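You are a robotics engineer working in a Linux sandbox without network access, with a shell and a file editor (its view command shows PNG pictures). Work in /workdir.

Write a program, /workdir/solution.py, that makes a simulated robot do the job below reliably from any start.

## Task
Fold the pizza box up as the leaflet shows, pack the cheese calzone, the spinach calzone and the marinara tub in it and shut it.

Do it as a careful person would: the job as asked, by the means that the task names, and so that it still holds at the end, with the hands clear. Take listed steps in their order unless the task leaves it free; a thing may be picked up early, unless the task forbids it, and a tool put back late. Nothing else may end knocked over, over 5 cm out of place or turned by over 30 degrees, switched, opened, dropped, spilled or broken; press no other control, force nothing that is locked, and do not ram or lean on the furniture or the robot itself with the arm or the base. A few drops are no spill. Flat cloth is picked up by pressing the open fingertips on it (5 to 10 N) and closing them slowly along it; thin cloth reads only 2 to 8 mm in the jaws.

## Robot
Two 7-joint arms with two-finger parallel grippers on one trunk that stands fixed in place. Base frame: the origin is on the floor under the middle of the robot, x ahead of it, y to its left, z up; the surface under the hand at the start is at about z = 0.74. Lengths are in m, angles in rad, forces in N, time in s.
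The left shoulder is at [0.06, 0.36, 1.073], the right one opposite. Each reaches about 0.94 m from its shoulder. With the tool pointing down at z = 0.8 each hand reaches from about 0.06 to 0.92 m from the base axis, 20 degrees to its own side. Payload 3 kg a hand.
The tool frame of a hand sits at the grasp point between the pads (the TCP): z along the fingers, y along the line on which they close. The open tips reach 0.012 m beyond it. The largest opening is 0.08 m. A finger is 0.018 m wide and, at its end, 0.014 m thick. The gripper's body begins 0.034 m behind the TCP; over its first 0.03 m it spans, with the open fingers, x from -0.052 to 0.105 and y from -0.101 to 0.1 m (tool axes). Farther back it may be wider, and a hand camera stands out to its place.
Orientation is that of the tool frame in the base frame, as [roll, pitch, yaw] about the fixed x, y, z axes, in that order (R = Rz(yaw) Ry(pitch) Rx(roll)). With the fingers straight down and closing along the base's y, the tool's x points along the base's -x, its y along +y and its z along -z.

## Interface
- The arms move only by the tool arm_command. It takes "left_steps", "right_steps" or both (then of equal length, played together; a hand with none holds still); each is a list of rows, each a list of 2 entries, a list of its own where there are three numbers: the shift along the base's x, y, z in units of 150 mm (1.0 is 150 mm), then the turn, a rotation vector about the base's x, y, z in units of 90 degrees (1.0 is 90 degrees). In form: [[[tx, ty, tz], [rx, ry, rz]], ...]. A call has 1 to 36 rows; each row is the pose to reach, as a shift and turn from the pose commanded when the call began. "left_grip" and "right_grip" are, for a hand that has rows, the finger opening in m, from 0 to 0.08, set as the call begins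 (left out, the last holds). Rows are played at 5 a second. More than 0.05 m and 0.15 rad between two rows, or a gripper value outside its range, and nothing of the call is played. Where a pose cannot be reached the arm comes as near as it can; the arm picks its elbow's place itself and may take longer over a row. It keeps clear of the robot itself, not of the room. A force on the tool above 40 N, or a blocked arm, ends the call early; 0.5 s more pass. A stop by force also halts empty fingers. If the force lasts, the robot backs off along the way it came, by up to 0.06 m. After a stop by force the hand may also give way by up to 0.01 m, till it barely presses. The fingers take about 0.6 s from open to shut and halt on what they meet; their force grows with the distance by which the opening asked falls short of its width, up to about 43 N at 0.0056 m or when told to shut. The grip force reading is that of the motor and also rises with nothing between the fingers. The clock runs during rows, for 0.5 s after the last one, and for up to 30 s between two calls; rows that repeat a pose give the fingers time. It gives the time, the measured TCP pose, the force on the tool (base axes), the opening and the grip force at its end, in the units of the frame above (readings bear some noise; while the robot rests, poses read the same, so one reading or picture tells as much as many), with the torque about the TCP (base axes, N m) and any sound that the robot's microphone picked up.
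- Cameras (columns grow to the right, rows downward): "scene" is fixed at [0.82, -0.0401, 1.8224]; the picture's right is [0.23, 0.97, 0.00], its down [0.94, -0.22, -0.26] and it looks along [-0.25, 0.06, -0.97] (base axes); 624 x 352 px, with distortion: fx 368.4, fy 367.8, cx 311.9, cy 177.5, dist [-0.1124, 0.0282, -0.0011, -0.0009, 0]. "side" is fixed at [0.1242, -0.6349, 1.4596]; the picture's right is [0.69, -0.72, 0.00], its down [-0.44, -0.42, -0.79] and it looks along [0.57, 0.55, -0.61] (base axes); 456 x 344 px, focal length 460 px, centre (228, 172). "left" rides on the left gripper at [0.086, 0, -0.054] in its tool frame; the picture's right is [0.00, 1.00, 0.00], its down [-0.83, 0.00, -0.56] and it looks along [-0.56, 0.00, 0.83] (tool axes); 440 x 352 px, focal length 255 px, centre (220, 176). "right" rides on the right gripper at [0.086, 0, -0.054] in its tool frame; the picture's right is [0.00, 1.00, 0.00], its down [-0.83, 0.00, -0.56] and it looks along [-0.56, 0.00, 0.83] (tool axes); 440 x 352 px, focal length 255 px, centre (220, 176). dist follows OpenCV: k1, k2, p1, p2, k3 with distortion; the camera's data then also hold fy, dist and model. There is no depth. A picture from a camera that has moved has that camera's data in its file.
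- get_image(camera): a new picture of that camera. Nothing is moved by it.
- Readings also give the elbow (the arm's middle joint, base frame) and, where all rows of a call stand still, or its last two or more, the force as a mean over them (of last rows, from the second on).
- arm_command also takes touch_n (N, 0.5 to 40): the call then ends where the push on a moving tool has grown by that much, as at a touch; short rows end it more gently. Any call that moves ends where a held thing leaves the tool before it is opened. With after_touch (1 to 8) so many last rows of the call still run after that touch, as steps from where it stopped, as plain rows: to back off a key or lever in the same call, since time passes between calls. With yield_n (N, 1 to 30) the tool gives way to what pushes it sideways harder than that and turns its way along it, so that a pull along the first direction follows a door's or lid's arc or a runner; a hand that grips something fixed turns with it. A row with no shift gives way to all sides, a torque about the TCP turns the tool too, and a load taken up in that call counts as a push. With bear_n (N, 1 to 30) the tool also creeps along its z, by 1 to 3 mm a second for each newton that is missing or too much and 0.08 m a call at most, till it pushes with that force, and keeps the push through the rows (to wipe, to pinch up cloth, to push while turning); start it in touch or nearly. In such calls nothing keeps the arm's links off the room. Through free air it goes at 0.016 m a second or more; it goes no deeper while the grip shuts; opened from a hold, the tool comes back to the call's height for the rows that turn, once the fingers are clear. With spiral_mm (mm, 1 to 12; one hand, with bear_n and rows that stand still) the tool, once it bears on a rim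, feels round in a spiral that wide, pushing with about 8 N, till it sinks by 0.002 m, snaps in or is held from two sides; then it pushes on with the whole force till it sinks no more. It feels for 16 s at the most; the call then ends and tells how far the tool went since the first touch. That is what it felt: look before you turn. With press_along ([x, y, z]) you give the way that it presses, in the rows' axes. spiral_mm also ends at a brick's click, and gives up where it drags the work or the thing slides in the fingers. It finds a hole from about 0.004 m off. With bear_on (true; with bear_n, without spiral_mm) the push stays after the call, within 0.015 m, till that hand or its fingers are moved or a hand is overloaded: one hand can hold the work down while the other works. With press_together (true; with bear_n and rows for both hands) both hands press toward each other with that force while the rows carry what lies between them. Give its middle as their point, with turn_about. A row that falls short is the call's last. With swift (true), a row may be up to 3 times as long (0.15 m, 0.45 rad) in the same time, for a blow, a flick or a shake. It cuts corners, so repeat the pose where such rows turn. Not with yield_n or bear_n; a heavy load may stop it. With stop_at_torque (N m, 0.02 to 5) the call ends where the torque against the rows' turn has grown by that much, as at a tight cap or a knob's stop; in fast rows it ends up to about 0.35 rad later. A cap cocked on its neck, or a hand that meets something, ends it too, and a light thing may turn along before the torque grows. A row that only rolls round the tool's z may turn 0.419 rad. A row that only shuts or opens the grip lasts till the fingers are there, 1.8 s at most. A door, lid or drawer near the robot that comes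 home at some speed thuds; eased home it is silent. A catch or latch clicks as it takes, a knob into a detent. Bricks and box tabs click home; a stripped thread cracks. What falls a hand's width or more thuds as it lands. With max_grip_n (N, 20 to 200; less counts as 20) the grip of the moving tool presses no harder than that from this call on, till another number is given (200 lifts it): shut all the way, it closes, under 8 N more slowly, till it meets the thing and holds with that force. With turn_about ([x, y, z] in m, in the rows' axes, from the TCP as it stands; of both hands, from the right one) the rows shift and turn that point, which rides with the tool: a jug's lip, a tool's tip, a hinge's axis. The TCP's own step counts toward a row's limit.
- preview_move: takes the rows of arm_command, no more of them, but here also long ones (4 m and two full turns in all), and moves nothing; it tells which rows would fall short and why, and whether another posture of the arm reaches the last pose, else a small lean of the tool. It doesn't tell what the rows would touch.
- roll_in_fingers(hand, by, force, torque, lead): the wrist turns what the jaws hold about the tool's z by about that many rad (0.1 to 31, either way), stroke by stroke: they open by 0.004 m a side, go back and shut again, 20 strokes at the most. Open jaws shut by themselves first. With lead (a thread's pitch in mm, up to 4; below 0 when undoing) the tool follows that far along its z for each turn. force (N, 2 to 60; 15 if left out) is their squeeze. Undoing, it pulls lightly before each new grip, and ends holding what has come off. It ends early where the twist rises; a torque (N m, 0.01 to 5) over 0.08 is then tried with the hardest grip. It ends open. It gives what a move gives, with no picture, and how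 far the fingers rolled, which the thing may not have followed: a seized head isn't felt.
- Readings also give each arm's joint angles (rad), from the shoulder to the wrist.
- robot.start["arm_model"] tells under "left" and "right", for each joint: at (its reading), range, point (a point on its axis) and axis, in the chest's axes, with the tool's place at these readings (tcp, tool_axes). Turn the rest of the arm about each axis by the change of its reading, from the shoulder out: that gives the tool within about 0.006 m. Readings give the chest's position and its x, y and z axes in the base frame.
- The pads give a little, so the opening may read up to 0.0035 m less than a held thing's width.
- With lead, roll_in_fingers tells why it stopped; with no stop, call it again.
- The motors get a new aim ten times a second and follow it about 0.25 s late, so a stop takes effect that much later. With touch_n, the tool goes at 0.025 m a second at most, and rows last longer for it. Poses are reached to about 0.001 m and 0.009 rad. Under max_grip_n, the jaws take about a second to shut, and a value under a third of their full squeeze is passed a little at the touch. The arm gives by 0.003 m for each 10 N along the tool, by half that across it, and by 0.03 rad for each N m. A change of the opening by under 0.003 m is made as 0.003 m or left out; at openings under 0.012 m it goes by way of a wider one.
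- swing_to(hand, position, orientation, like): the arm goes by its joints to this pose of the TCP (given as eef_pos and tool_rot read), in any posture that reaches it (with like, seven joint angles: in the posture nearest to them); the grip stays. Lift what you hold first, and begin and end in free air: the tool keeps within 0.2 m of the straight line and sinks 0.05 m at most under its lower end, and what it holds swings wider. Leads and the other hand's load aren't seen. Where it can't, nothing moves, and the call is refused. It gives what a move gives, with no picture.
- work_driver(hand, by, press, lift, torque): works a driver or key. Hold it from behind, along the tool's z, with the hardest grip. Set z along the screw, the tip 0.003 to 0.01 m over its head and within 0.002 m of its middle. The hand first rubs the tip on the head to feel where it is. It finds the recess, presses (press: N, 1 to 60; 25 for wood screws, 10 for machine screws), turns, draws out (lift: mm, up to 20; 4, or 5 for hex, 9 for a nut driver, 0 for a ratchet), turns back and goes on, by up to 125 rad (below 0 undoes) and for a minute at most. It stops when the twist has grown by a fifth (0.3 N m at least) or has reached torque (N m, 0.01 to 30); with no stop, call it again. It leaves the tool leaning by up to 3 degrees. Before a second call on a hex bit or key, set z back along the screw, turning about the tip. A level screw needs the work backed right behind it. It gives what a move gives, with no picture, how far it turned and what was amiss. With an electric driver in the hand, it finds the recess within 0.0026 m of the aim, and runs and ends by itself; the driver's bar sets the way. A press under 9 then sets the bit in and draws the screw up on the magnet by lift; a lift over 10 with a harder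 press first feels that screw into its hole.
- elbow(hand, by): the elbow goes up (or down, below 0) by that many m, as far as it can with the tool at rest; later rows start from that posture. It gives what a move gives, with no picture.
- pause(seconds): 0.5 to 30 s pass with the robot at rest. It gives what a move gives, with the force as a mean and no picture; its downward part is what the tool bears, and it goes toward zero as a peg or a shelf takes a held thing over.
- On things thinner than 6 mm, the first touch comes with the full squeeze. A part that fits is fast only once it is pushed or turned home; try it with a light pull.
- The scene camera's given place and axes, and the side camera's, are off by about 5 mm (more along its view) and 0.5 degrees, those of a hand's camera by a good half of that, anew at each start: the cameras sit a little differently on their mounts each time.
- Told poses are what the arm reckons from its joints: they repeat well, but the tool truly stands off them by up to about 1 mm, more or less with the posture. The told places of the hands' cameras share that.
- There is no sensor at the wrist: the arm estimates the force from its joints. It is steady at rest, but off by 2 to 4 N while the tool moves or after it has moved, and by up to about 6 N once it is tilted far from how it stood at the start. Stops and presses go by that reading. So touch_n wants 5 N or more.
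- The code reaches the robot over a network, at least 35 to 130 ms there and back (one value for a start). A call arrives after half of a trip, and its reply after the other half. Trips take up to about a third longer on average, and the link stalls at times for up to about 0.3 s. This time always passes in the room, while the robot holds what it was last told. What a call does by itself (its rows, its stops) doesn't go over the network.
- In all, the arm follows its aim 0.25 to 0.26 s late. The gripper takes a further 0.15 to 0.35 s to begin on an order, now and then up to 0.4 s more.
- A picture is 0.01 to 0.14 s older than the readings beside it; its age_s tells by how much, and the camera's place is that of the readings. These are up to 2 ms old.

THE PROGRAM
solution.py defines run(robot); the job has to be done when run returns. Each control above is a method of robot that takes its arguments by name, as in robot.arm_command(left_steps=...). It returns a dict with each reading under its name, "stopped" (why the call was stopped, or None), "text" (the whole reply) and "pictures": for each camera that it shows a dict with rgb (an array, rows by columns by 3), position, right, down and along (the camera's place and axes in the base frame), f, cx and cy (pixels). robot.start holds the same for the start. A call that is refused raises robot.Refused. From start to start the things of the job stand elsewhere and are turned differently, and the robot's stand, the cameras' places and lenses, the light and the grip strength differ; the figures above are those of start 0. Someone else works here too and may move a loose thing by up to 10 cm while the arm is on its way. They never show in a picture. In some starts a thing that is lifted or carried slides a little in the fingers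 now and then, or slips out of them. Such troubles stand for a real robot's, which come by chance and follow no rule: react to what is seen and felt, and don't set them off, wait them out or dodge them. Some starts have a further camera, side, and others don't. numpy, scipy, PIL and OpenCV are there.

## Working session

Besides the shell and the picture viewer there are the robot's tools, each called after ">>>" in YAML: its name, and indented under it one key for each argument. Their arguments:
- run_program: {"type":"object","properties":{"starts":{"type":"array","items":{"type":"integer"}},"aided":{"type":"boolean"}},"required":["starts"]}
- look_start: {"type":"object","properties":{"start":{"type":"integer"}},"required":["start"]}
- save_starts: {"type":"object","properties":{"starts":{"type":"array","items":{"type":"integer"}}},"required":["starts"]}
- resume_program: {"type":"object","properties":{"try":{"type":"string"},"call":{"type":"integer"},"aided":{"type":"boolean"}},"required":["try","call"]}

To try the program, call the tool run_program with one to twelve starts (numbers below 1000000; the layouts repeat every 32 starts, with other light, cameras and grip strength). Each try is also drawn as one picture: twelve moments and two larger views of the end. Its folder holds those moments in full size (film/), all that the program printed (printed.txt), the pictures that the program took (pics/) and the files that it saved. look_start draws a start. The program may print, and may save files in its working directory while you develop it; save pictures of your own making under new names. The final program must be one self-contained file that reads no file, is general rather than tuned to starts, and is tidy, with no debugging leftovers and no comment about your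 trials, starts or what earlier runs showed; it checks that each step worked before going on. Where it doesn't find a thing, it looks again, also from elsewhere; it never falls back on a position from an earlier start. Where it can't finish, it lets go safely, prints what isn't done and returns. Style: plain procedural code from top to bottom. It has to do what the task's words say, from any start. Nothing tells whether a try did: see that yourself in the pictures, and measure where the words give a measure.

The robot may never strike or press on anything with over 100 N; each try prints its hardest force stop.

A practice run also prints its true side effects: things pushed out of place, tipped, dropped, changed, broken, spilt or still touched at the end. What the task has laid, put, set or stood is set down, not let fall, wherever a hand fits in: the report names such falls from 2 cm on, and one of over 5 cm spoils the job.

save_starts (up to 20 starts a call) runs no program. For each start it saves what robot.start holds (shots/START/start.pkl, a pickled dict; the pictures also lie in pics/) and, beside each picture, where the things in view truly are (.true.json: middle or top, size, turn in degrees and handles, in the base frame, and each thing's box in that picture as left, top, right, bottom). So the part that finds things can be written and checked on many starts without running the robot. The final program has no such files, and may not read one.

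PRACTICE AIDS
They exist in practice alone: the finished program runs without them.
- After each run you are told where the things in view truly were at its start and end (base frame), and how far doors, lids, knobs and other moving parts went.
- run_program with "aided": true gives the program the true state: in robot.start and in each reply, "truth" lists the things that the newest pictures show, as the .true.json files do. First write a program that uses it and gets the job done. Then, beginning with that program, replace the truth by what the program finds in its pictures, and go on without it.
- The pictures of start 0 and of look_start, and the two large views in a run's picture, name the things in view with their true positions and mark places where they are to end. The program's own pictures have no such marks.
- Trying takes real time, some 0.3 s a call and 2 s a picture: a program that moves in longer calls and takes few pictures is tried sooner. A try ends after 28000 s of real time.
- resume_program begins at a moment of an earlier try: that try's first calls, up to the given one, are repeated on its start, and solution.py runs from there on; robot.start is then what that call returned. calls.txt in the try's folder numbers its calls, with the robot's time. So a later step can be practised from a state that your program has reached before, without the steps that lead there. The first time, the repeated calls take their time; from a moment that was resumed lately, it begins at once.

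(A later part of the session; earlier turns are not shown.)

```bash
cd /workdir && wc -l src/*.py
```

```text
  272 src/a_base.py
  228 src/b_vision.py
  137 src/c_table.py
   97 src/d_look.py
   87 src/dev.py
  231 src/e_food.py
  494 src/f_fold.py
  104 src/g_run.py
 1650 total
```

```bash
cd /workdir && cat src/a_base.py
```

```text
"""Fold a pizza box from its flat blank, pack two calzones and a tub of sauce in it and shut it.

A pose is a pair (position, axes) in the base frame, in metres. Places on the box are given in
millimetres in the box's own frame: its origin lies under the middle of the box's floor, Y points
to the front wall and Z up. Angles are in degrees.
"""
import itertools

import cv2
import numpy as np
from scipy.spatial.transform import Rotation

HANDS = ('left', 'right')
OTHER = {'left': 'right', 'right': 'left'}
SIDE_OF = {'left': -1, 'right': 1}      # the side of the box (sign of X) on which each hand works
NAME_OF = {-1: 'right', 1: 'left'}      # those sides as seen from the front of the box
TABLE_Z = 0.74
DOWN = np.diag([-1.0, 1.0, -1.0])       # fingers down, camera toward the robot
CAMERA_AT = np.array([0.086, 0.0, -0.054])
CAMERA_TILT = 34.0
SET_TIME = 35                           # seconds for which a fold is held so that its crease sets
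TRIES = 3

state = {}                              # the robot, its last readings and all that has been found


class Setback(Exception):
    """A step did not go as it should."""


# ---------------------------------------------------------------- geometry

def vec(*values):
    return np.array(values, float)


def unit(v):
    return np.asarray(v, float) / np.linalg.norm(v)


def cos_sin(angle):
    return np.cos(np.radians(angle)), np.sin(np.radians(angle))


def turn(axis, angle):
    """Rotation matrix about an axis."""
    x, y, z = unit(axis)
    c, s = cos_sin(angle)
    cross = np.array([[0, -z, y], [z, 0, -x], [-y, x, 0]])
    return np.eye(3) + s * cross + (1 - c) * cross @ cross


def yawed(angle):
    return turn((0, 0, 1), angle)


def wrap(angle):
    return (angle + 180) % 360 - 180


def rotation_between(start, end):
    return Rotation.from_matrix(end @ start.T).as_rotvec()


def tool_axes(fingers, closing):
    """Tool axes with the fingers pointing one way and closing along another."""
    z = unit(fingers)
    y = unit(closing - z * np.dot(closing, z))
    return np.column_stack([np.cross(y, z), y, z])


def leaning(lean, camera):
    """Fingers down and closing along X; the camera is toward Y (1) or -Y (-1), the hand leans that way."""
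    c, s = cos_sin(lean)
    return tool_axes((0, -camera * s, -c), vec(camera, 0, 0))


def box_point(point):
    x, y, yaw = state['box']
    return vec(x, y, TABLE_Z) + yawed(yaw) @ np.asarray(point, float) / 1000


def on_box(point, axes):
    return box_point(point), yawed(state['box'][2]) @ axes


def turned_about(pose, point, axis, angle):
    """The pose turned about a line that is given in the box's frame."""
    centre, rotation = box_point(point), turn(yawed(state['box'][2]) @ axis, angle)
    return centre + rotation @ (pose[0] - centre), rotation @ pose[1]


def raised(pose, mm):
    return pose[0] + vec(0, 0, mm / 1000), pose[1]


def backed(pose, mm):
    return pose[0] - pose[1][:, 2] * mm / 1000, pose[1]


def sweep(start, end, step):
    """Values from just after start to end, no farther apart than step."""
    count = int(np.ceil(np.max(np.abs(np.subtract(end, start))) / step))
    return np.linspace(start, end, max(count, 1) + 1)[1:]


# ---------------------------------------------------------------- arm kinematics

def arm_at(hand, joints):
    """Tool pose, and a point and the axis of each joint, for these joint angles."""
    start = state['robot'].start
    model = start['arm_model'][hand]
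    place, axes = np.array(start['chest position']), np.array(start['chest axes']).T
    points, directions = [], []
    for angle, zero, point, axis in zip(joints, model['at'], np.array(model['point']), model['axis']):
        points.append(place + axes @ point)
        directions.append(axes @ unit(axis))
        axes = axes @ turn(axis, np.degrees(angle - zero))
        place = points[-1] - axes @ point
    tool = place + axes @ model['tcp'], axes @ np.array(model['tool_axes']).T
    return tool, np.array(points), np.array(directions)


def solve_arm(hand, pose, joints):
    """Joint angles for a pose, found from the given ones, and their least room to a limit (rad).

    The room is below zero where the pose is missed."""
    low, high = np.array(state['robot'].start['arm_model'][hand]['range']).T
    for _ in range(80):
        tool, points, directions = arm_at(hand, joints)
        miss = np.r_[pose[0] - tool[0], 0.3 * rotation_between(tool[1], pose[1])]
        jacobian = np.vstack([np.cross(directions, tool[0] - points).T, 0.3 * directions.T])
        inverse = jacobian.T @ np.linalg.inv(jacobian @ jacobian.T + 1e-4 * np.eye(6))
        change = inverse @ miss
        change *= min(1, 0.3 / (np.abs(change).max() + 1e-9))
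        off_middle = (2 * joints - low - high) / (high - low)
        change -= (np.eye(7) - inverse @ jacobian) @ (0.1 * off_middle ** 3)
        joints, before = np.clip(joints + change, low, high), joints
        if np.abs(joints - before).max() < 3e-3:
            break
    if np.linalg.norm(miss) > 0.002:
        return joints, -np.linalg.norm(miss)
    return joints, np.minimum(joints - low, high - joints).min()


def posture(hand, pose):
    """The elbow-up posture that reaches a pose best, as solve_arm gives it."""
    seeds = [vec(0.2, 0.1, 0.1, 2.0, 0.0, 1.1, roll) for roll in (-2.8, -0.8, 1.2)]
    return max((solve_arm(hand, pose, seed) for seed in seeds), key=lambda found: found[1])


def can_follow(hand, poses):
    """Whether the arm can pass through the poses with room to spare in every joint."""
    joints, room = posture(hand, poses[0])
    for pose in poses[1:]:
        if room < 0.12:
            break
        joints, room = solve_arm(hand, pose, joints)
    return room >= 0.12


# ---------------------------------------------------------------- moving

def measured(hand):
    reply = state['reply']
    return np.array(reply[hand + '_eef_pos']), Rotation.from_euler('xyz', reply[hand + '_tool_rot']).as_matrix()


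def aim(hand):
    return state['aim'][hand]


def opening(hand):
    return state['reply'][hand + '_opening'] * 1000


def rows_through(paths, step, twist):
    """Split the hands' paths into equally many poses, at most step (m) and twist (rad) apart."""
    rows = {hand: [] for hand in paths}
    last = {hand: aim(hand) for hand in paths}
    for index in range(max(len(path) for path in paths.values())):
        goal = {hand: path[min(index, len(path) - 1)] for hand, path in paths.items()}
        moves = {hand: (goal[hand][0] - last[hand][0], rotation_between(last[hand][1], goal[hand][1]))
                 for hand in paths}
        longest = max(max(np.linalg.norm(shift) / step, np.linalg.norm(spin) / twist) for shift, spin in moves.values())
        for hand, (shift, spin) in moves.items():
            for part in sweep(0, 1, 1 / max(longest, 1)):
                axes = Rotation.from_rotvec(part * spin).as_matrix() @ last[hand][1]
                rows[hand].append((last[hand][0] + part * shift, axes))
        last = goal
    return rows


def play(paths, step=0.04, twist=0.14, may_stop=False, **options):
    """Take one hand or both through their poses. Returns whether the move was stopped on its way."""
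    rows = rows_through(paths, step, twist)
    for first in range(0, len(next(iter(rows.values()))), 36):
        for hand in paths:
            place, axes = aim(hand)
            options[hand + '_steps'] = [
                [((row[0] - place) / 0.15).tolist(), (rotation_between(axes, row[1]) / (np.pi / 2)).tolist()]
                for row in rows[hand][first:first + 36]]
        reply = state['reply'] = state['robot'].arm_command(**options)
        state['clicks'] += sum(line.count('click') for line in reply['text'].splitlines() if line.startswith('heard'))
        short = [hand for hand in paths if hand + ' hand out of reach' in reply['text']]
        for hand in HANDS:
            if reply['stopped'] or hand in short:
                state['aim'][hand] = measured(hand)
            elif hand in paths:
                state['aim'][hand] = rows[hand][first:first + 36][-1]
        if reply['stopped']:
            if may_stop or 'touch_n' in options:
                return True
            raise Setback(reply['stopped'])
        if short and not may_stop:
            raise Setback(f'the {short[0]} hand fell short')
    return False


def move(hand, *poses, width=None, **options):
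    """Take one hand through poses; width is the opening (mm) to set on the way."""
    if width is not None:
        options[hand + '_grip'] = width / 1000
    return play({hand: list(poses)}, **options)


def grip(hand, width, rows=3, **options):
    move(hand, *[aim(hand)] * rows, width=width, may_stop=True, **options)


def pinch(hand, what, thickness=3):
    """Shut the fingers on card and make sure that it is between them."""
    grip(hand, 0, rows=4)
    still_pinched(hand, what, thickness)


def still_pinched(hand, what, thickness=3):
    if not 0.5 * thickness < opening(hand) < thickness + 3:
        raise Setback(f'the {what} is not in the fingers')


def lift_off(hand, mm):
    """Rise from a press, during which the arm has crept on from its aim, and take the aim anew."""
    move(hand, raised(aim(hand), mm), may_stop=True)
    state['aim'][hand] = measured(hand)


def wait(seconds):
    for start in np.arange(0, seconds, 30):
        state['reply'] = state['robot'].pause(seconds=float(min(30, seconds - start)))


def travel(hand, pose):
    """Swing through free air to a pose, rising first if the hand is low."""
    low = (TABLE_Z + 0.18 - aim(hand)[0][2]) * 1000
    if low > 5:
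        move(hand, raised(aim(hand), low), may_stop=True)
    reply = state['reply'] = state['robot'].swing_to(
        hand=hand, position=pose[0].tolist(), orientation=Rotation.from_matrix(pose[1]).as_euler('xyz').tolist(),
        like=posture(hand, pose)[0].tolist())
    for each in HANDS if reply['stopped'] else [hand]:
        state['aim'][each] = measured(each)
    if reply['stopped']:
        raise Setback(reply['stopped'])


def park(hand):
    """Put a hand out of the way, high and to its own side."""
    place = vec(0.42, 0.5, 1.05) if hand == 'left' else vec(0.42, -0.6, 1.05)
    if np.linalg.norm(aim(hand)[0] - place) > 0.02:
        travel(hand, (place, yawed(60 * SIDE_OF[hand]) @ DOWN))
```

```bash
cd /workdir && cat src/f_fold.py
```

```text
# ---------------------------------------------------------------- shifting the box

def fork_spot():
    """The Y at which the flat right side is taken: toward the end of it that lies nearer to the robot."""
    return 40 if state['box'][2] > -8 else -60


def edge_place():
    """Where the flat blank, turned as it lies, has its right side over the table's edge so that a finger gets under it."""
    hinge = box_point((-91.5, fork_spot(), 0))
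    return state['box'][0] + state['edge'] - 0.018 - hinge[0], -0.15, state['box'][2]


def fold_place():
    """Where the tray is folded: square to the table's edge, with a corner of the front wall over it."""
    return state['edge'] + 0.05, -0.15, 0


def lid_place():
    """Where the lid is raised: its flap hangs over the table's edge."""
    return state['edge'] + 0.07, -0.09, -20


def packing_place():
    """Where the box is packed and shut: its lid lies toward the robot, between the two hands."""
    return max(state['edge'] + 0.10, 0.58), 0, -90


def is_tray():
    return state['folds']['inner wall'] > 70


def box_path(goal):
    """Places of the box from where it is to the goal."""
    change = np.subtract(goal, state['box'])
    change[2] = wrap(change[2])
    longest = max(np.linalg.norm(change[:2]) / 0.02, abs(change[2]) / 5, 1)
    return [tuple(state['box'] + part * change) for part in np.r_[0, sweep(0, 1, 1 / longest)]]


def lies_at(goal, slack):
    """Whether the box is at the goal; slack (mm) is allowed toward the robot and, threefold, sideways."""
    x, y, yaw = np.subtract(goal, state['box'])
    return abs(x) * 1000 < slack and abs(y) * 1000 < 3 * slack and abs(wrap(yaw)) < slack / 2


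def shift_box(hand, goal, **options):
    """Move the hand so that the box, which it holds, comes to the goal; from here on the box counts as being there."""
    (place, axes), back = aim(hand), yawed(-state['box'][2])
    point, poses = back @ (place - box_point((0, 0, 0))) * 1000, []
    for state['box'] in box_path(goal):
        poses.append(on_box(point, back @ axes))
    move(hand, *poses, **options)


def touch_card(x, y, axes):
    """Set the open fingertips of the right hand on card that lies flat on the table."""
    park('left')
    travel('right', on_box((x, y, 200), axes))
    move('right', on_box((x, y, 90), axes), on_box((x, y, 30), axes), width=70)
    if not move('right', on_box((x, y, 6), axes), touch_n=6) or aim('right')[0][2] > TABLE_Z + 0.022:
        raise Setback('the flat card was not felt')


def drag_blank():
    """Drag the flat blank to the table's edge under the right fingertips, which slip on it in part."""
    for _ in range(10):
        if lies_at(edge_place(), 11):
            return
        touch_card(0, -45, DOWN)
        move('right', *[aim('right')] * 4, bear_n=12)
        shift_box('right', edge_place(), step=0.008, bear_n=12, may_stop=True)
        lift_off('right', 60)
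        locate_box('right')
    raise Setback("the blank does not come to the table's edge")


def slide_blank(slack):
    """Hold the blank by its raised right side and slide it till it lies at the place for folding."""
    for _ in range(4):
        if lies_at(fold_place(), slack):
            return
        park('right')
        take_side('left', 0)
        shift_box('left', fold_place(), step=0.015, twist=0.06)
        let_go('left', 40)
        locate_box('left')
    raise Setback('the blank does not come to its place')


def press_tabs(x):
    """Press the rolled front wall down with the palm of the left hand, which straddles it."""
    grip('left', 16)
    move('left', on_box((x, 93.2, 25), DOWN), step=0.004)
    move('left', *[aim('left')] * 8, bear_n=30, may_stop=True)
    lift_off('left', 24)


def slide_tray(goal, slack):
    """Hold the tray by its front wall, beside the tub's place, and slide it till it lies at the goal."""
    x = -50
    for _ in range(3):
        if lies_at(goal, slack):
            return
        park('right')
        travel('left', on_box((x, 93.2, 200), DOWN))
        move('left', on_box((x, 93.2, 80), DOWN), width=50)
        approach('left', on_box((x, 93.2, 34), DOWN))
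        pinch('left', 'front wall', 9)
        move('left', on_box((x, 93.2, 35), DOWN))
        shift_box('left', goal, step=0.015, twist=0.08)
        still_pinched('left', 'front wall', 9)
        press_tabs(x)
        let_go('left')
        locate_box('left')
    raise Setback('the tray does not come to its place')


# ---------------------------------------------------------------- folding the tray

def approach(hand, pose):
    """Go the last bit to a pose, and give up at a touch."""
    if move(hand, pose, touch_n=10):
        if np.linalg.norm(aim(hand)[0] - pose[0]) > 0.004:
            raise Setback('the fingers met something on their way')
        move(hand, pose)


def let_go(hand, width=35, back=70):
    grip(hand, width)
    move(hand, backed(aim(hand), back))


def side_pose(side, angle, y, reach=37, off=0, lift=0):
    """Fingers astride a side wall or its ear at that angle, reach mm from the hinge and off mm from its plane."""
    c, s = cos_sin(angle)
    outward, normal = vec(side * c, 0, s), vec(-side * s, 0, c)
    return on_box(vec(side * 91.5, y, 1.5 + lift) + reach * outward + off * normal, tool_axes(-outward, normal))


def side_arc(side, start, end, y, lift=0):
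    return [side_pose(side, angle, y, lift=lift) for angle in sweep(start, end, 7)]


def fork_side(hand, y, angle, tilted=lambda pose: pose):
    """Get the slanted open fingers round the edge of a flat side wall, and close them so that it rises to their angle."""
    side = SIDE_OF[hand]
    c, s = cos_sin(angle)
    short = 52 * (1 - c)
    travel(hand, tilted(side_pose(side, 65, y, 200)))
    move(hand, tilted(side_pose(side, 55, y, 125)), tilted(side_pose(side, angle, y, 75)), width=104 * s + 18)
    approach(hand, tilted(side_pose(side, angle, y, 35 - short)))
    move(hand, tilted(side_pose(side, angle, y, 37 - short, off=4)))
    grip(hand, 20, rows=2)
    move(hand, tilted(side_pose(side, angle, y, 36)))
    pinch(hand, 'side wall')


def take_side(hand, y):
    """Pinch the side wall, which already stands up, and return its angle."""
    side = SIDE_OF[hand]
    angle = state['folds'][NAME_OF[side] + ' side']
    travel(hand, side_pose(side, 75, y, 190))
    move(hand, side_pose(side, angle, y, 100), side_pose(side, angle, y, 68), width=40)
    approach(hand, side_pose(side, angle, y))
    pinch(hand, 'side wall')
    return angle


def crease_side(hand, y, start):
    """Fold the pinched side wall past the upright, let its crease set, and ease it back."""
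    side = SIDE_OF[hand]
    move(hand, *side_arc(side, start, 106, y, lift=3))
    still_pinched(hand, 'side wall')
    wait(SET_TIME)
    move(hand, *side_arc(side, 106, 57, y, lift=2))
    grip(hand, 15)
    move(hand, side_pose(side, 57, y))
    let_go(hand, 40)


def fold_right_side():
    if state['folds']['right side'] > 30:
        park('right')
        crease_side('left', 0, take_side('left', 0))
    else:
        drag_blank()
        park('right')
        fork_side('left', fork_spot(), 25)
        crease_side('left', fork_spot(), 25)


def fold_left_side():
    """Tip the blank over the table's edge by its right side, so that the left side comes off the table."""
    slide_blank(5)
    park('right')
    edge = vec((state['edge'] - state['box'][0]) * 1000, 0, 0)

    def tilted(pose, angle=20):
        return turned_about(pose, edge, vec(0, -1, 0), angle)

    move('left', *side_arc(-1, take_side('left', 40), 75, 40))
    move('left', *[tilted(aim('left'), angle) for angle in sweep(0, 20, 5)])
    still_pinched('left', 'side wall')
    fork_side('right', -50, 28, tilted)
    let_go('left', 40)
    move('left', (aim('left')[0] + (0, 0.15, 0.1), aim('left')[1]))
    park('left')
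    move('right', side_pose(1, 60, -50, lift=3), step=0.015)
    crease_side('right', -50, 60)


def fold_ear(hand, end):
    """Pinch an ear, raise its side wall by it and fold it inward."""
    side = SIDE_OF[hand]
    wall, ear = state['folds'][NAME_OF[side] + ' side'] + 12, state['folds'][ear_name(side, end)]

    def ear_pose(wall, ear, reach=39):
        c, s = cos_sin(wall)
        return turned_about(side_pose(side, wall, 122 * end, reach, lift=0.5), (side * 91.5, end * 93.2, 2),
                            vec(side * c, 0, s), ear * side * end)

    travel(hand, ear_pose(80, ear, 190))
    move(hand, ear_pose(wall, ear, 100), ear_pose(wall, ear, 68), width=52)
    approach(hand, ear_pose(wall, ear))
    pinch(hand, 'ear')
    move(hand, *[ear_pose(angle, ear) for angle in sweep(wall, 84, 7)],
         *[ear_pose(84, angle) for angle in sweep(ear, 108, 7)])
    still_pinched(hand, 'ear')
    wait(SET_TIME)
    move(hand, *[ear_pose(*angles) for angles in sweep((84, 108), (67, 55), 7)])
    let_go(hand, 36, 60)


def fold_ears(hand):
    """Fold in both ears of one side wall, while the other hand keeps the box from turning."""
    slide_blank(20)
    if hand == 'right':
        park('right')
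        take_side('left', 0)
    else:
        touch_card(20, -290, leaning(25, -1))
        move('right', raised(aim('right'), -6))
    for end in (-1, 1):
        if state['folds'][ear_name(SIDE_OF[hand], end)] < 45:
            fold_ear(hand, end)
    park(hand)
    let_go(OTHER[hand], 40 if hand == 'right' else 70)


def raise_front_wall():
    """Pin the floor with the right hand; a left fingertip lifts the front wall from below, where it overhangs."""
    slide_blank(8)
    x = max((state['edge'] - box_point((0, 190, 0))[0]) * 1000 - 27, -90)
    c, s = cos_sin(50)
    axes = tool_axes((0, -c, -s), vec(-1, 0, 0))

    def tip_at(reach, angle, ahead=0):
        c, s = cos_sin(angle)
        return on_box(vec(x, 96.6 + reach * c + ahead, 1.5 + reach * s) - axes @ (9, 0, 12), axes)

    touch_card(0, -45, leaning(15, -1))
    move('right', raised(aim('right'), -9))
    travel('left', tip_at(240, 52))
    move('left', tip_at(170, 45), tip_at(140, 10), tip_at(101, -6.5, 25), width=0)
    approach('left', tip_at(101, -6.5))
    move('left', tip_at(92, 20), tip_at(78, 45), tip_at(62, 70), tip_at(48, 90), tip_at(42, 103), step=0.012)
    wait(SET_TIME)
    move('left', tip_at(42, 60), tip_at(90, 35), tip_at(180, 50), step=0.015)
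    move('right', raised(aim('right'), 100))
    park('right')


def stand_sides_upright():
    """Bring both side walls upright and return the pose in which the right hand keeps them so, by their back ears."""
    def on_ears(angle, down):
        c, s = cos_sin(angle)
        return on_box((22 + 60.7 * c, -108, 60.7 * s - 31.5 - down), leaning(15, -1))

    park('left')
    travel('right', on_box((0, -160, 200), leaning(15, -1)))
    move('left', *side_arc(-1, take_side('left', 45), 90, 45))
    move('right', on_ears(88.6, -60), on_ears(88.6, -10), width=0)
    move('right', on_ears(88.6, 0), *[on_ears(angle, 3) for angle in (90, 100, 110, 118, 124)], on_ears(124, 5), step=0.005)
    grip('left', 25)
    move('left', side_pose(-1, 88, 45, 130))
    move('right', on_ears(124, 9))
    return on_ears(124, 9)


def roll_front_wall():
    """Roll the front wall over the ears with the left fingers astride it, till its tabs click into the floor."""
    def astride(y, z, lean, width=40, finger=-1):
        c, s = cos_sin(lean)
        axes = tool_axes((0, -s, -c), vec(0, c, -s))
        return on_box(vec(0, y, z) - axes @ (0, finger * width / 2, 12), axes)

    def close(lean, width, z=17, to=0):
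        pose = astride(98.1 + 22 * max(0, -cos_sin(lean)[1]), z, lean, width, finger=1)
        play({'left': [pose] * 3, 'right': [holding]}, twist=0.03, may_stop=True, left_grip=to / 1000)

    def rock(*leans):
        for lean in leans:
            close(lean, max(opening('left') - 3, 9.5 - 0.3 * min(lean, 0)))

    if state['folds']['wall top'] > 25:
        way = (140, 150, 42), (112, 71, 42), (69, 71, 42)
    else:
        way = [(y, z, 25) for y, z in ((200, 150), (190, 72), (140, 84), (110, 88), (88, 84), (72, 75))]
    slide_blank(30)
    holding = stand_sides_upright()
    move('left', on_box((-60, 130, 170), leaning(0, 1)), astride(*way[0]), astride(*way[1]), width=40)
    move('left', *[astride(*place) for place in way[2:]], astride(63, 63, 25), step=0.01)
    state['folds'].update({'wall top': 42, 'inner wall': 51})       # how they spring back if they are let go too soon
    state['clicks'] = 0
    move('left', *[astride(99 - 40 * cos_sin(lean)[0], z, lean) for lean, z in ((17, 48), (8, 35), (0, 22))],
         step=0.005, twist=0.05)
    close(-5, 33, z=21, to=33)
    close(-10, 26, z=18, to=26)
    close(-10, 24)
    for _ in range(10):         # rocking the shut fingers walks the tabs over the floor, and then down into their slots
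        rock(0)
        rock(*((12,) if opening('left') > 9.8 else (0, -6, -12)))
        if state['clicks'] >= 2:
            break
    else:
        raise Setback('the tabs have not clicked home')
    move('right', raised(holding, 4))
    press_tabs(0)
    move('right', on_box((-10, -130, 90), leaning(15, -1)), on_box((-10, -200, 180), leaning(15, -1)))
    park('right')
    let_go('left')


# ---------------------------------------------------------------- folding the lid

def lid_frame(back, lid):
    """The middle of the lid's hinge, the way along the lid and the normal of its inner face, for these angles."""
    c, s = cos_sin(back)
    hinge = vec(0, -96.6 - 52.9 * c, 1.5 + 52.9 * s)
    c, s = cos_sin(back + lid)
    return hinge, vec(0, -c, s), vec(0, s, c)


def flap_frame(back, lid, flap):
    """As lid_frame, for the flap at the lid's end."""
    hinge, along, _ = lid_frame(back, lid)
    return (hinge + 183.1 * along, *lid_frame(back, lid + flap)[1:])


def flap_pose(back, lid, flap, reach=33):
    hinge, along, normal = flap_frame(back, lid, flap)
    return on_box(hinge + reach * along, tool_axes(-along, normal))


def raise_lid():
    """The left hand keeps the back ears in while the right one lifts the lid by its flap; then crease wall and flap."""
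    def between_ears(y, z):
        return on_box((0, y, z), leaning(0, 1))

    def at_front(y, z):
        c, s = cos_sin(15)
        return on_box((-30, y, z), tool_axes((s, 0, -c), vec(0, 1, 0)))

    slide_tray(lid_place(), 5)
    back, lid, flap = (state['folds'][name] for name in ('back wall', 'lid', 'lid flap'))
    travel('left', between_ears(60, 200))
    travel('right', on_box((0, -400, 220), turn((1, 0, 0), 50) @ DOWN))
    move('right', flap_pose(back + 15, lid, flap, 120), flap_pose(back, lid, flap, 70), width=45)
    approach('right', flap_pose(back, lid, flap))
    pinch('right', 'lid flap')
    move('right', *[flap_pose(*angles) for angles in sweep((back, lid, flap), (0, 0, 0), 5)])

    move('left', between_ears(0, 140), between_ears(-142, 110), between_ears(-142, 30), width=80)
    move('left', between_ears(-110, 28), between_ears(-86, 28), step=0.01)
    move('left', between_ears(-86, 10), touch_n=6)
    move('left', raised(aim('left'), -5))
    move('right', *[flap_pose(angle, 0, 0) for angle in sweep(0, 45, 5)])
    grip('left', 0)
    move('left', between_ears(-86, 55), between_ears(-86, 135))

    move('left', at_front(110, 135), at_front(110, 85), width=60)
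    approach('left', at_front(110, 37))
    pinch('left', 'front wall', 9)
    move('left', at_front(93.2, 37), step=0.01)
    move('right', *[flap_pose(angle, 10, 0) for angle in sweep(35, 90, 5)])
    still_pinched('right', 'lid flap')
    wait(SET_TIME)
    move('right', *[flap_pose(*angles, 0) for angles in sweep((90, 10), (40, 0), 8)])

    move('right', *[flap_pose(40, 0, angle) for angle in sweep(0, 112, 8)])
    still_pinched('right', 'lid flap')
    wait(SET_TIME)
    move('right', *[flap_pose(40, 0, angle) for angle in sweep(112, 60, 8)])
    let_go('right', 40)
    park('right')
    let_go('left')


def fold_wings():
    """Both hands pinch the lid's wings; each in turn folds its wing in while the other steadies the lid."""
    def wing_pose(hand, angle, reach=28):
        hinge, along, normal = lid_frame(state['folds']['back wall'], state['folds']['lid'])
        side = SIDE_OF[hand]
        c, s = cos_sin(angle)
        outward, facing = vec(side * c, 0, 0) + s * normal, c * normal - vec(side * s, 0, 0)
        root = hinge + (87 * side, 0, 0) + (90 if hand == 'left' else 145) * along
        return on_box(root + reach * outward, tool_axes(-outward, side * facing))

    slide_tray(packing_place(), 8)
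    angles = [state['folds'][NAME_OF[SIDE_OF[hand]] + ' lid wing'] for hand in HANDS]
    for hand in HANDS:
        travel(hand, wing_pose(hand, 45, 158))
    play({hand: [wing_pose(hand, angle / 2 + 20, 128), wing_pose(hand, angle, 65)] for hand, angle in zip(HANDS, angles)},
         left_grip=0.05, right_grip=0.05)
    for hand, angle in zip(HANDS, angles):
        approach(hand, wing_pose(hand, angle))
    play({hand: [aim(hand)] * 4 for hand in HANDS}, left_grip=0, right_grip=0, may_stop=True)
    for goal, seconds in (((115, 20), SET_TIME), ((55, 55), 0), ((50, 112), SET_TIME), ((55, 55), 0)):
        for hand in HANDS:
            still_pinched(hand, 'lid wing')
        play({hand: [wing_pose(hand, step[k]) for step in sweep(angles, goal, 7)] for k, hand in enumerate(HANDS)})
        wait(seconds)
        angles = goal
    play({hand: [aim(hand)] * 3 for hand in HANDS}, left_grip=0.04, right_grip=0.04, may_stop=True)
    play({hand: [wing_pose(hand, 55, 118), wing_pose(hand, 45, 180)] for hand in HANDS})


# ---------------------------------------------------------------- shutting the box

def tuck_wings():
    """With shut fingers behind the lid, squeeze the wings in between the palms and swing them into the tray."""
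    def carrier(hand, back, lid, reach, x=101, behind=22):
        hinge, along, normal = lid_frame(back, lid)
        side = SIDE_OF[hand]
        axes = turn((-1, 0, 0), back + lid - 110) @ yawed(12 * side) @ tool_axes((-side, 0, 0), vec(0, side, 0))
        return backed(on_box(hinge + reach * along - behind * normal + (side * x, 0, 0), axes), -34)

    def swing(places, **options):
        play({hand: [carrier(hand, *place) for place in places] for hand in HANDS}, **options)

    slide_tray(packing_place(), 15)
    start = state['folds']['back wall'], state['folds']['lid'], 145
    for hand in HANDS:
        travel(hand, raised(carrier(hand, *start, 190, 28), 120))
    swing([(*start, 190, 28), (*start, 145, 28)], left_grip=0, right_grip=0)
    swing([(*start, 126, 28), (*start, 122, 16), start], step=0.008)
    upright = 86, max(start[1], 10), 139         # the hands slip a little toward the hinge, which keeps the tray down
    swing(sweep(start, upright, 5), step=0.015)
    swing([*sweep(upright, (90, upright[1] + 10, 135), 5), *sweep((90, upright[1] + 10, 135), (90, 60, 135), 5)], step=0.01)
    wait(SET_TIME)
    swing([(90, 60, 135, 125), (90, 52, 135, 190)], step=0.02)


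def tuck_flap():
    """With the right fingertips behind the box, a left fingertip bends the flap in and presses the lid shut."""
    axes = leaning(-14, -1)

    def tip_at(point):
        return on_box(point + (-50, 0, 0) - axes @ (9, 0, 12), axes)

    def on_lid(gape, reach=150):
        hinge, along, normal = lid_frame(90, 90 - gape)
        return tip_at(hinge + reach * along - 1.5 * normal + (0, -9, 1))

    def on_flap(gape, angle, reach=19):
        hinge, along, normal = flap_frame(90, 90 - gape, angle)
        return tip_at(hinge + reach * along - 1.5 * normal)

    def backstop(y, z):
        return on_box((-6, y, z), leaning(17, -1))

    gape = 180 - state['folds']['back wall'] - state['folds']['lid']
    park('left')
    travel('right', backstop(-160, 200))
    move('right', backstop(-135, 130), backstop(-125, 47), width=80)
    move('right', backstop(-110.5, 47), step=0.005)
    hover = raised(on_lid(gape + 12), 40)
    travel('left', (hover[0] + (0, 0.08, 0.02), hover[1]))
    move('left', hover, on_lid(gape + 12), on_lid(gape + 3), width=0)
    move('left', *[on_lid(angle) for angle in sweep(gape + 3, 20, 5)], step=0.008)
    move('left', on_lid(32), on_flap(28, 40, 25), on_flap(22, 55))
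    move('left', *[on_flap(20, angle) for angle in sweep(55, 116, 8)])
    move('left', *[on_flap(*angles) for angles in sweep((20, 116), (9, 109), 1.6)])
    move('left', raised(on_flap(9, 70), 3), step=0.004)
    move('left', raised(aim('left'), 45), on_lid(20, 160), on_lid(10, 160))
    move('left', on_lid(0, 160), step=0.004)
    move('left', on_lid(-3, 160), touch_n=6)
    wait(SET_TIME)
    move('left', raised(aim('left'), 80), (hover[0] + (0, 0.15, 0), hover[1]))
    park('left')
    move('right', backstop(-125, 47), step=0.005)
    move('right', backstop(-150, 170))
```

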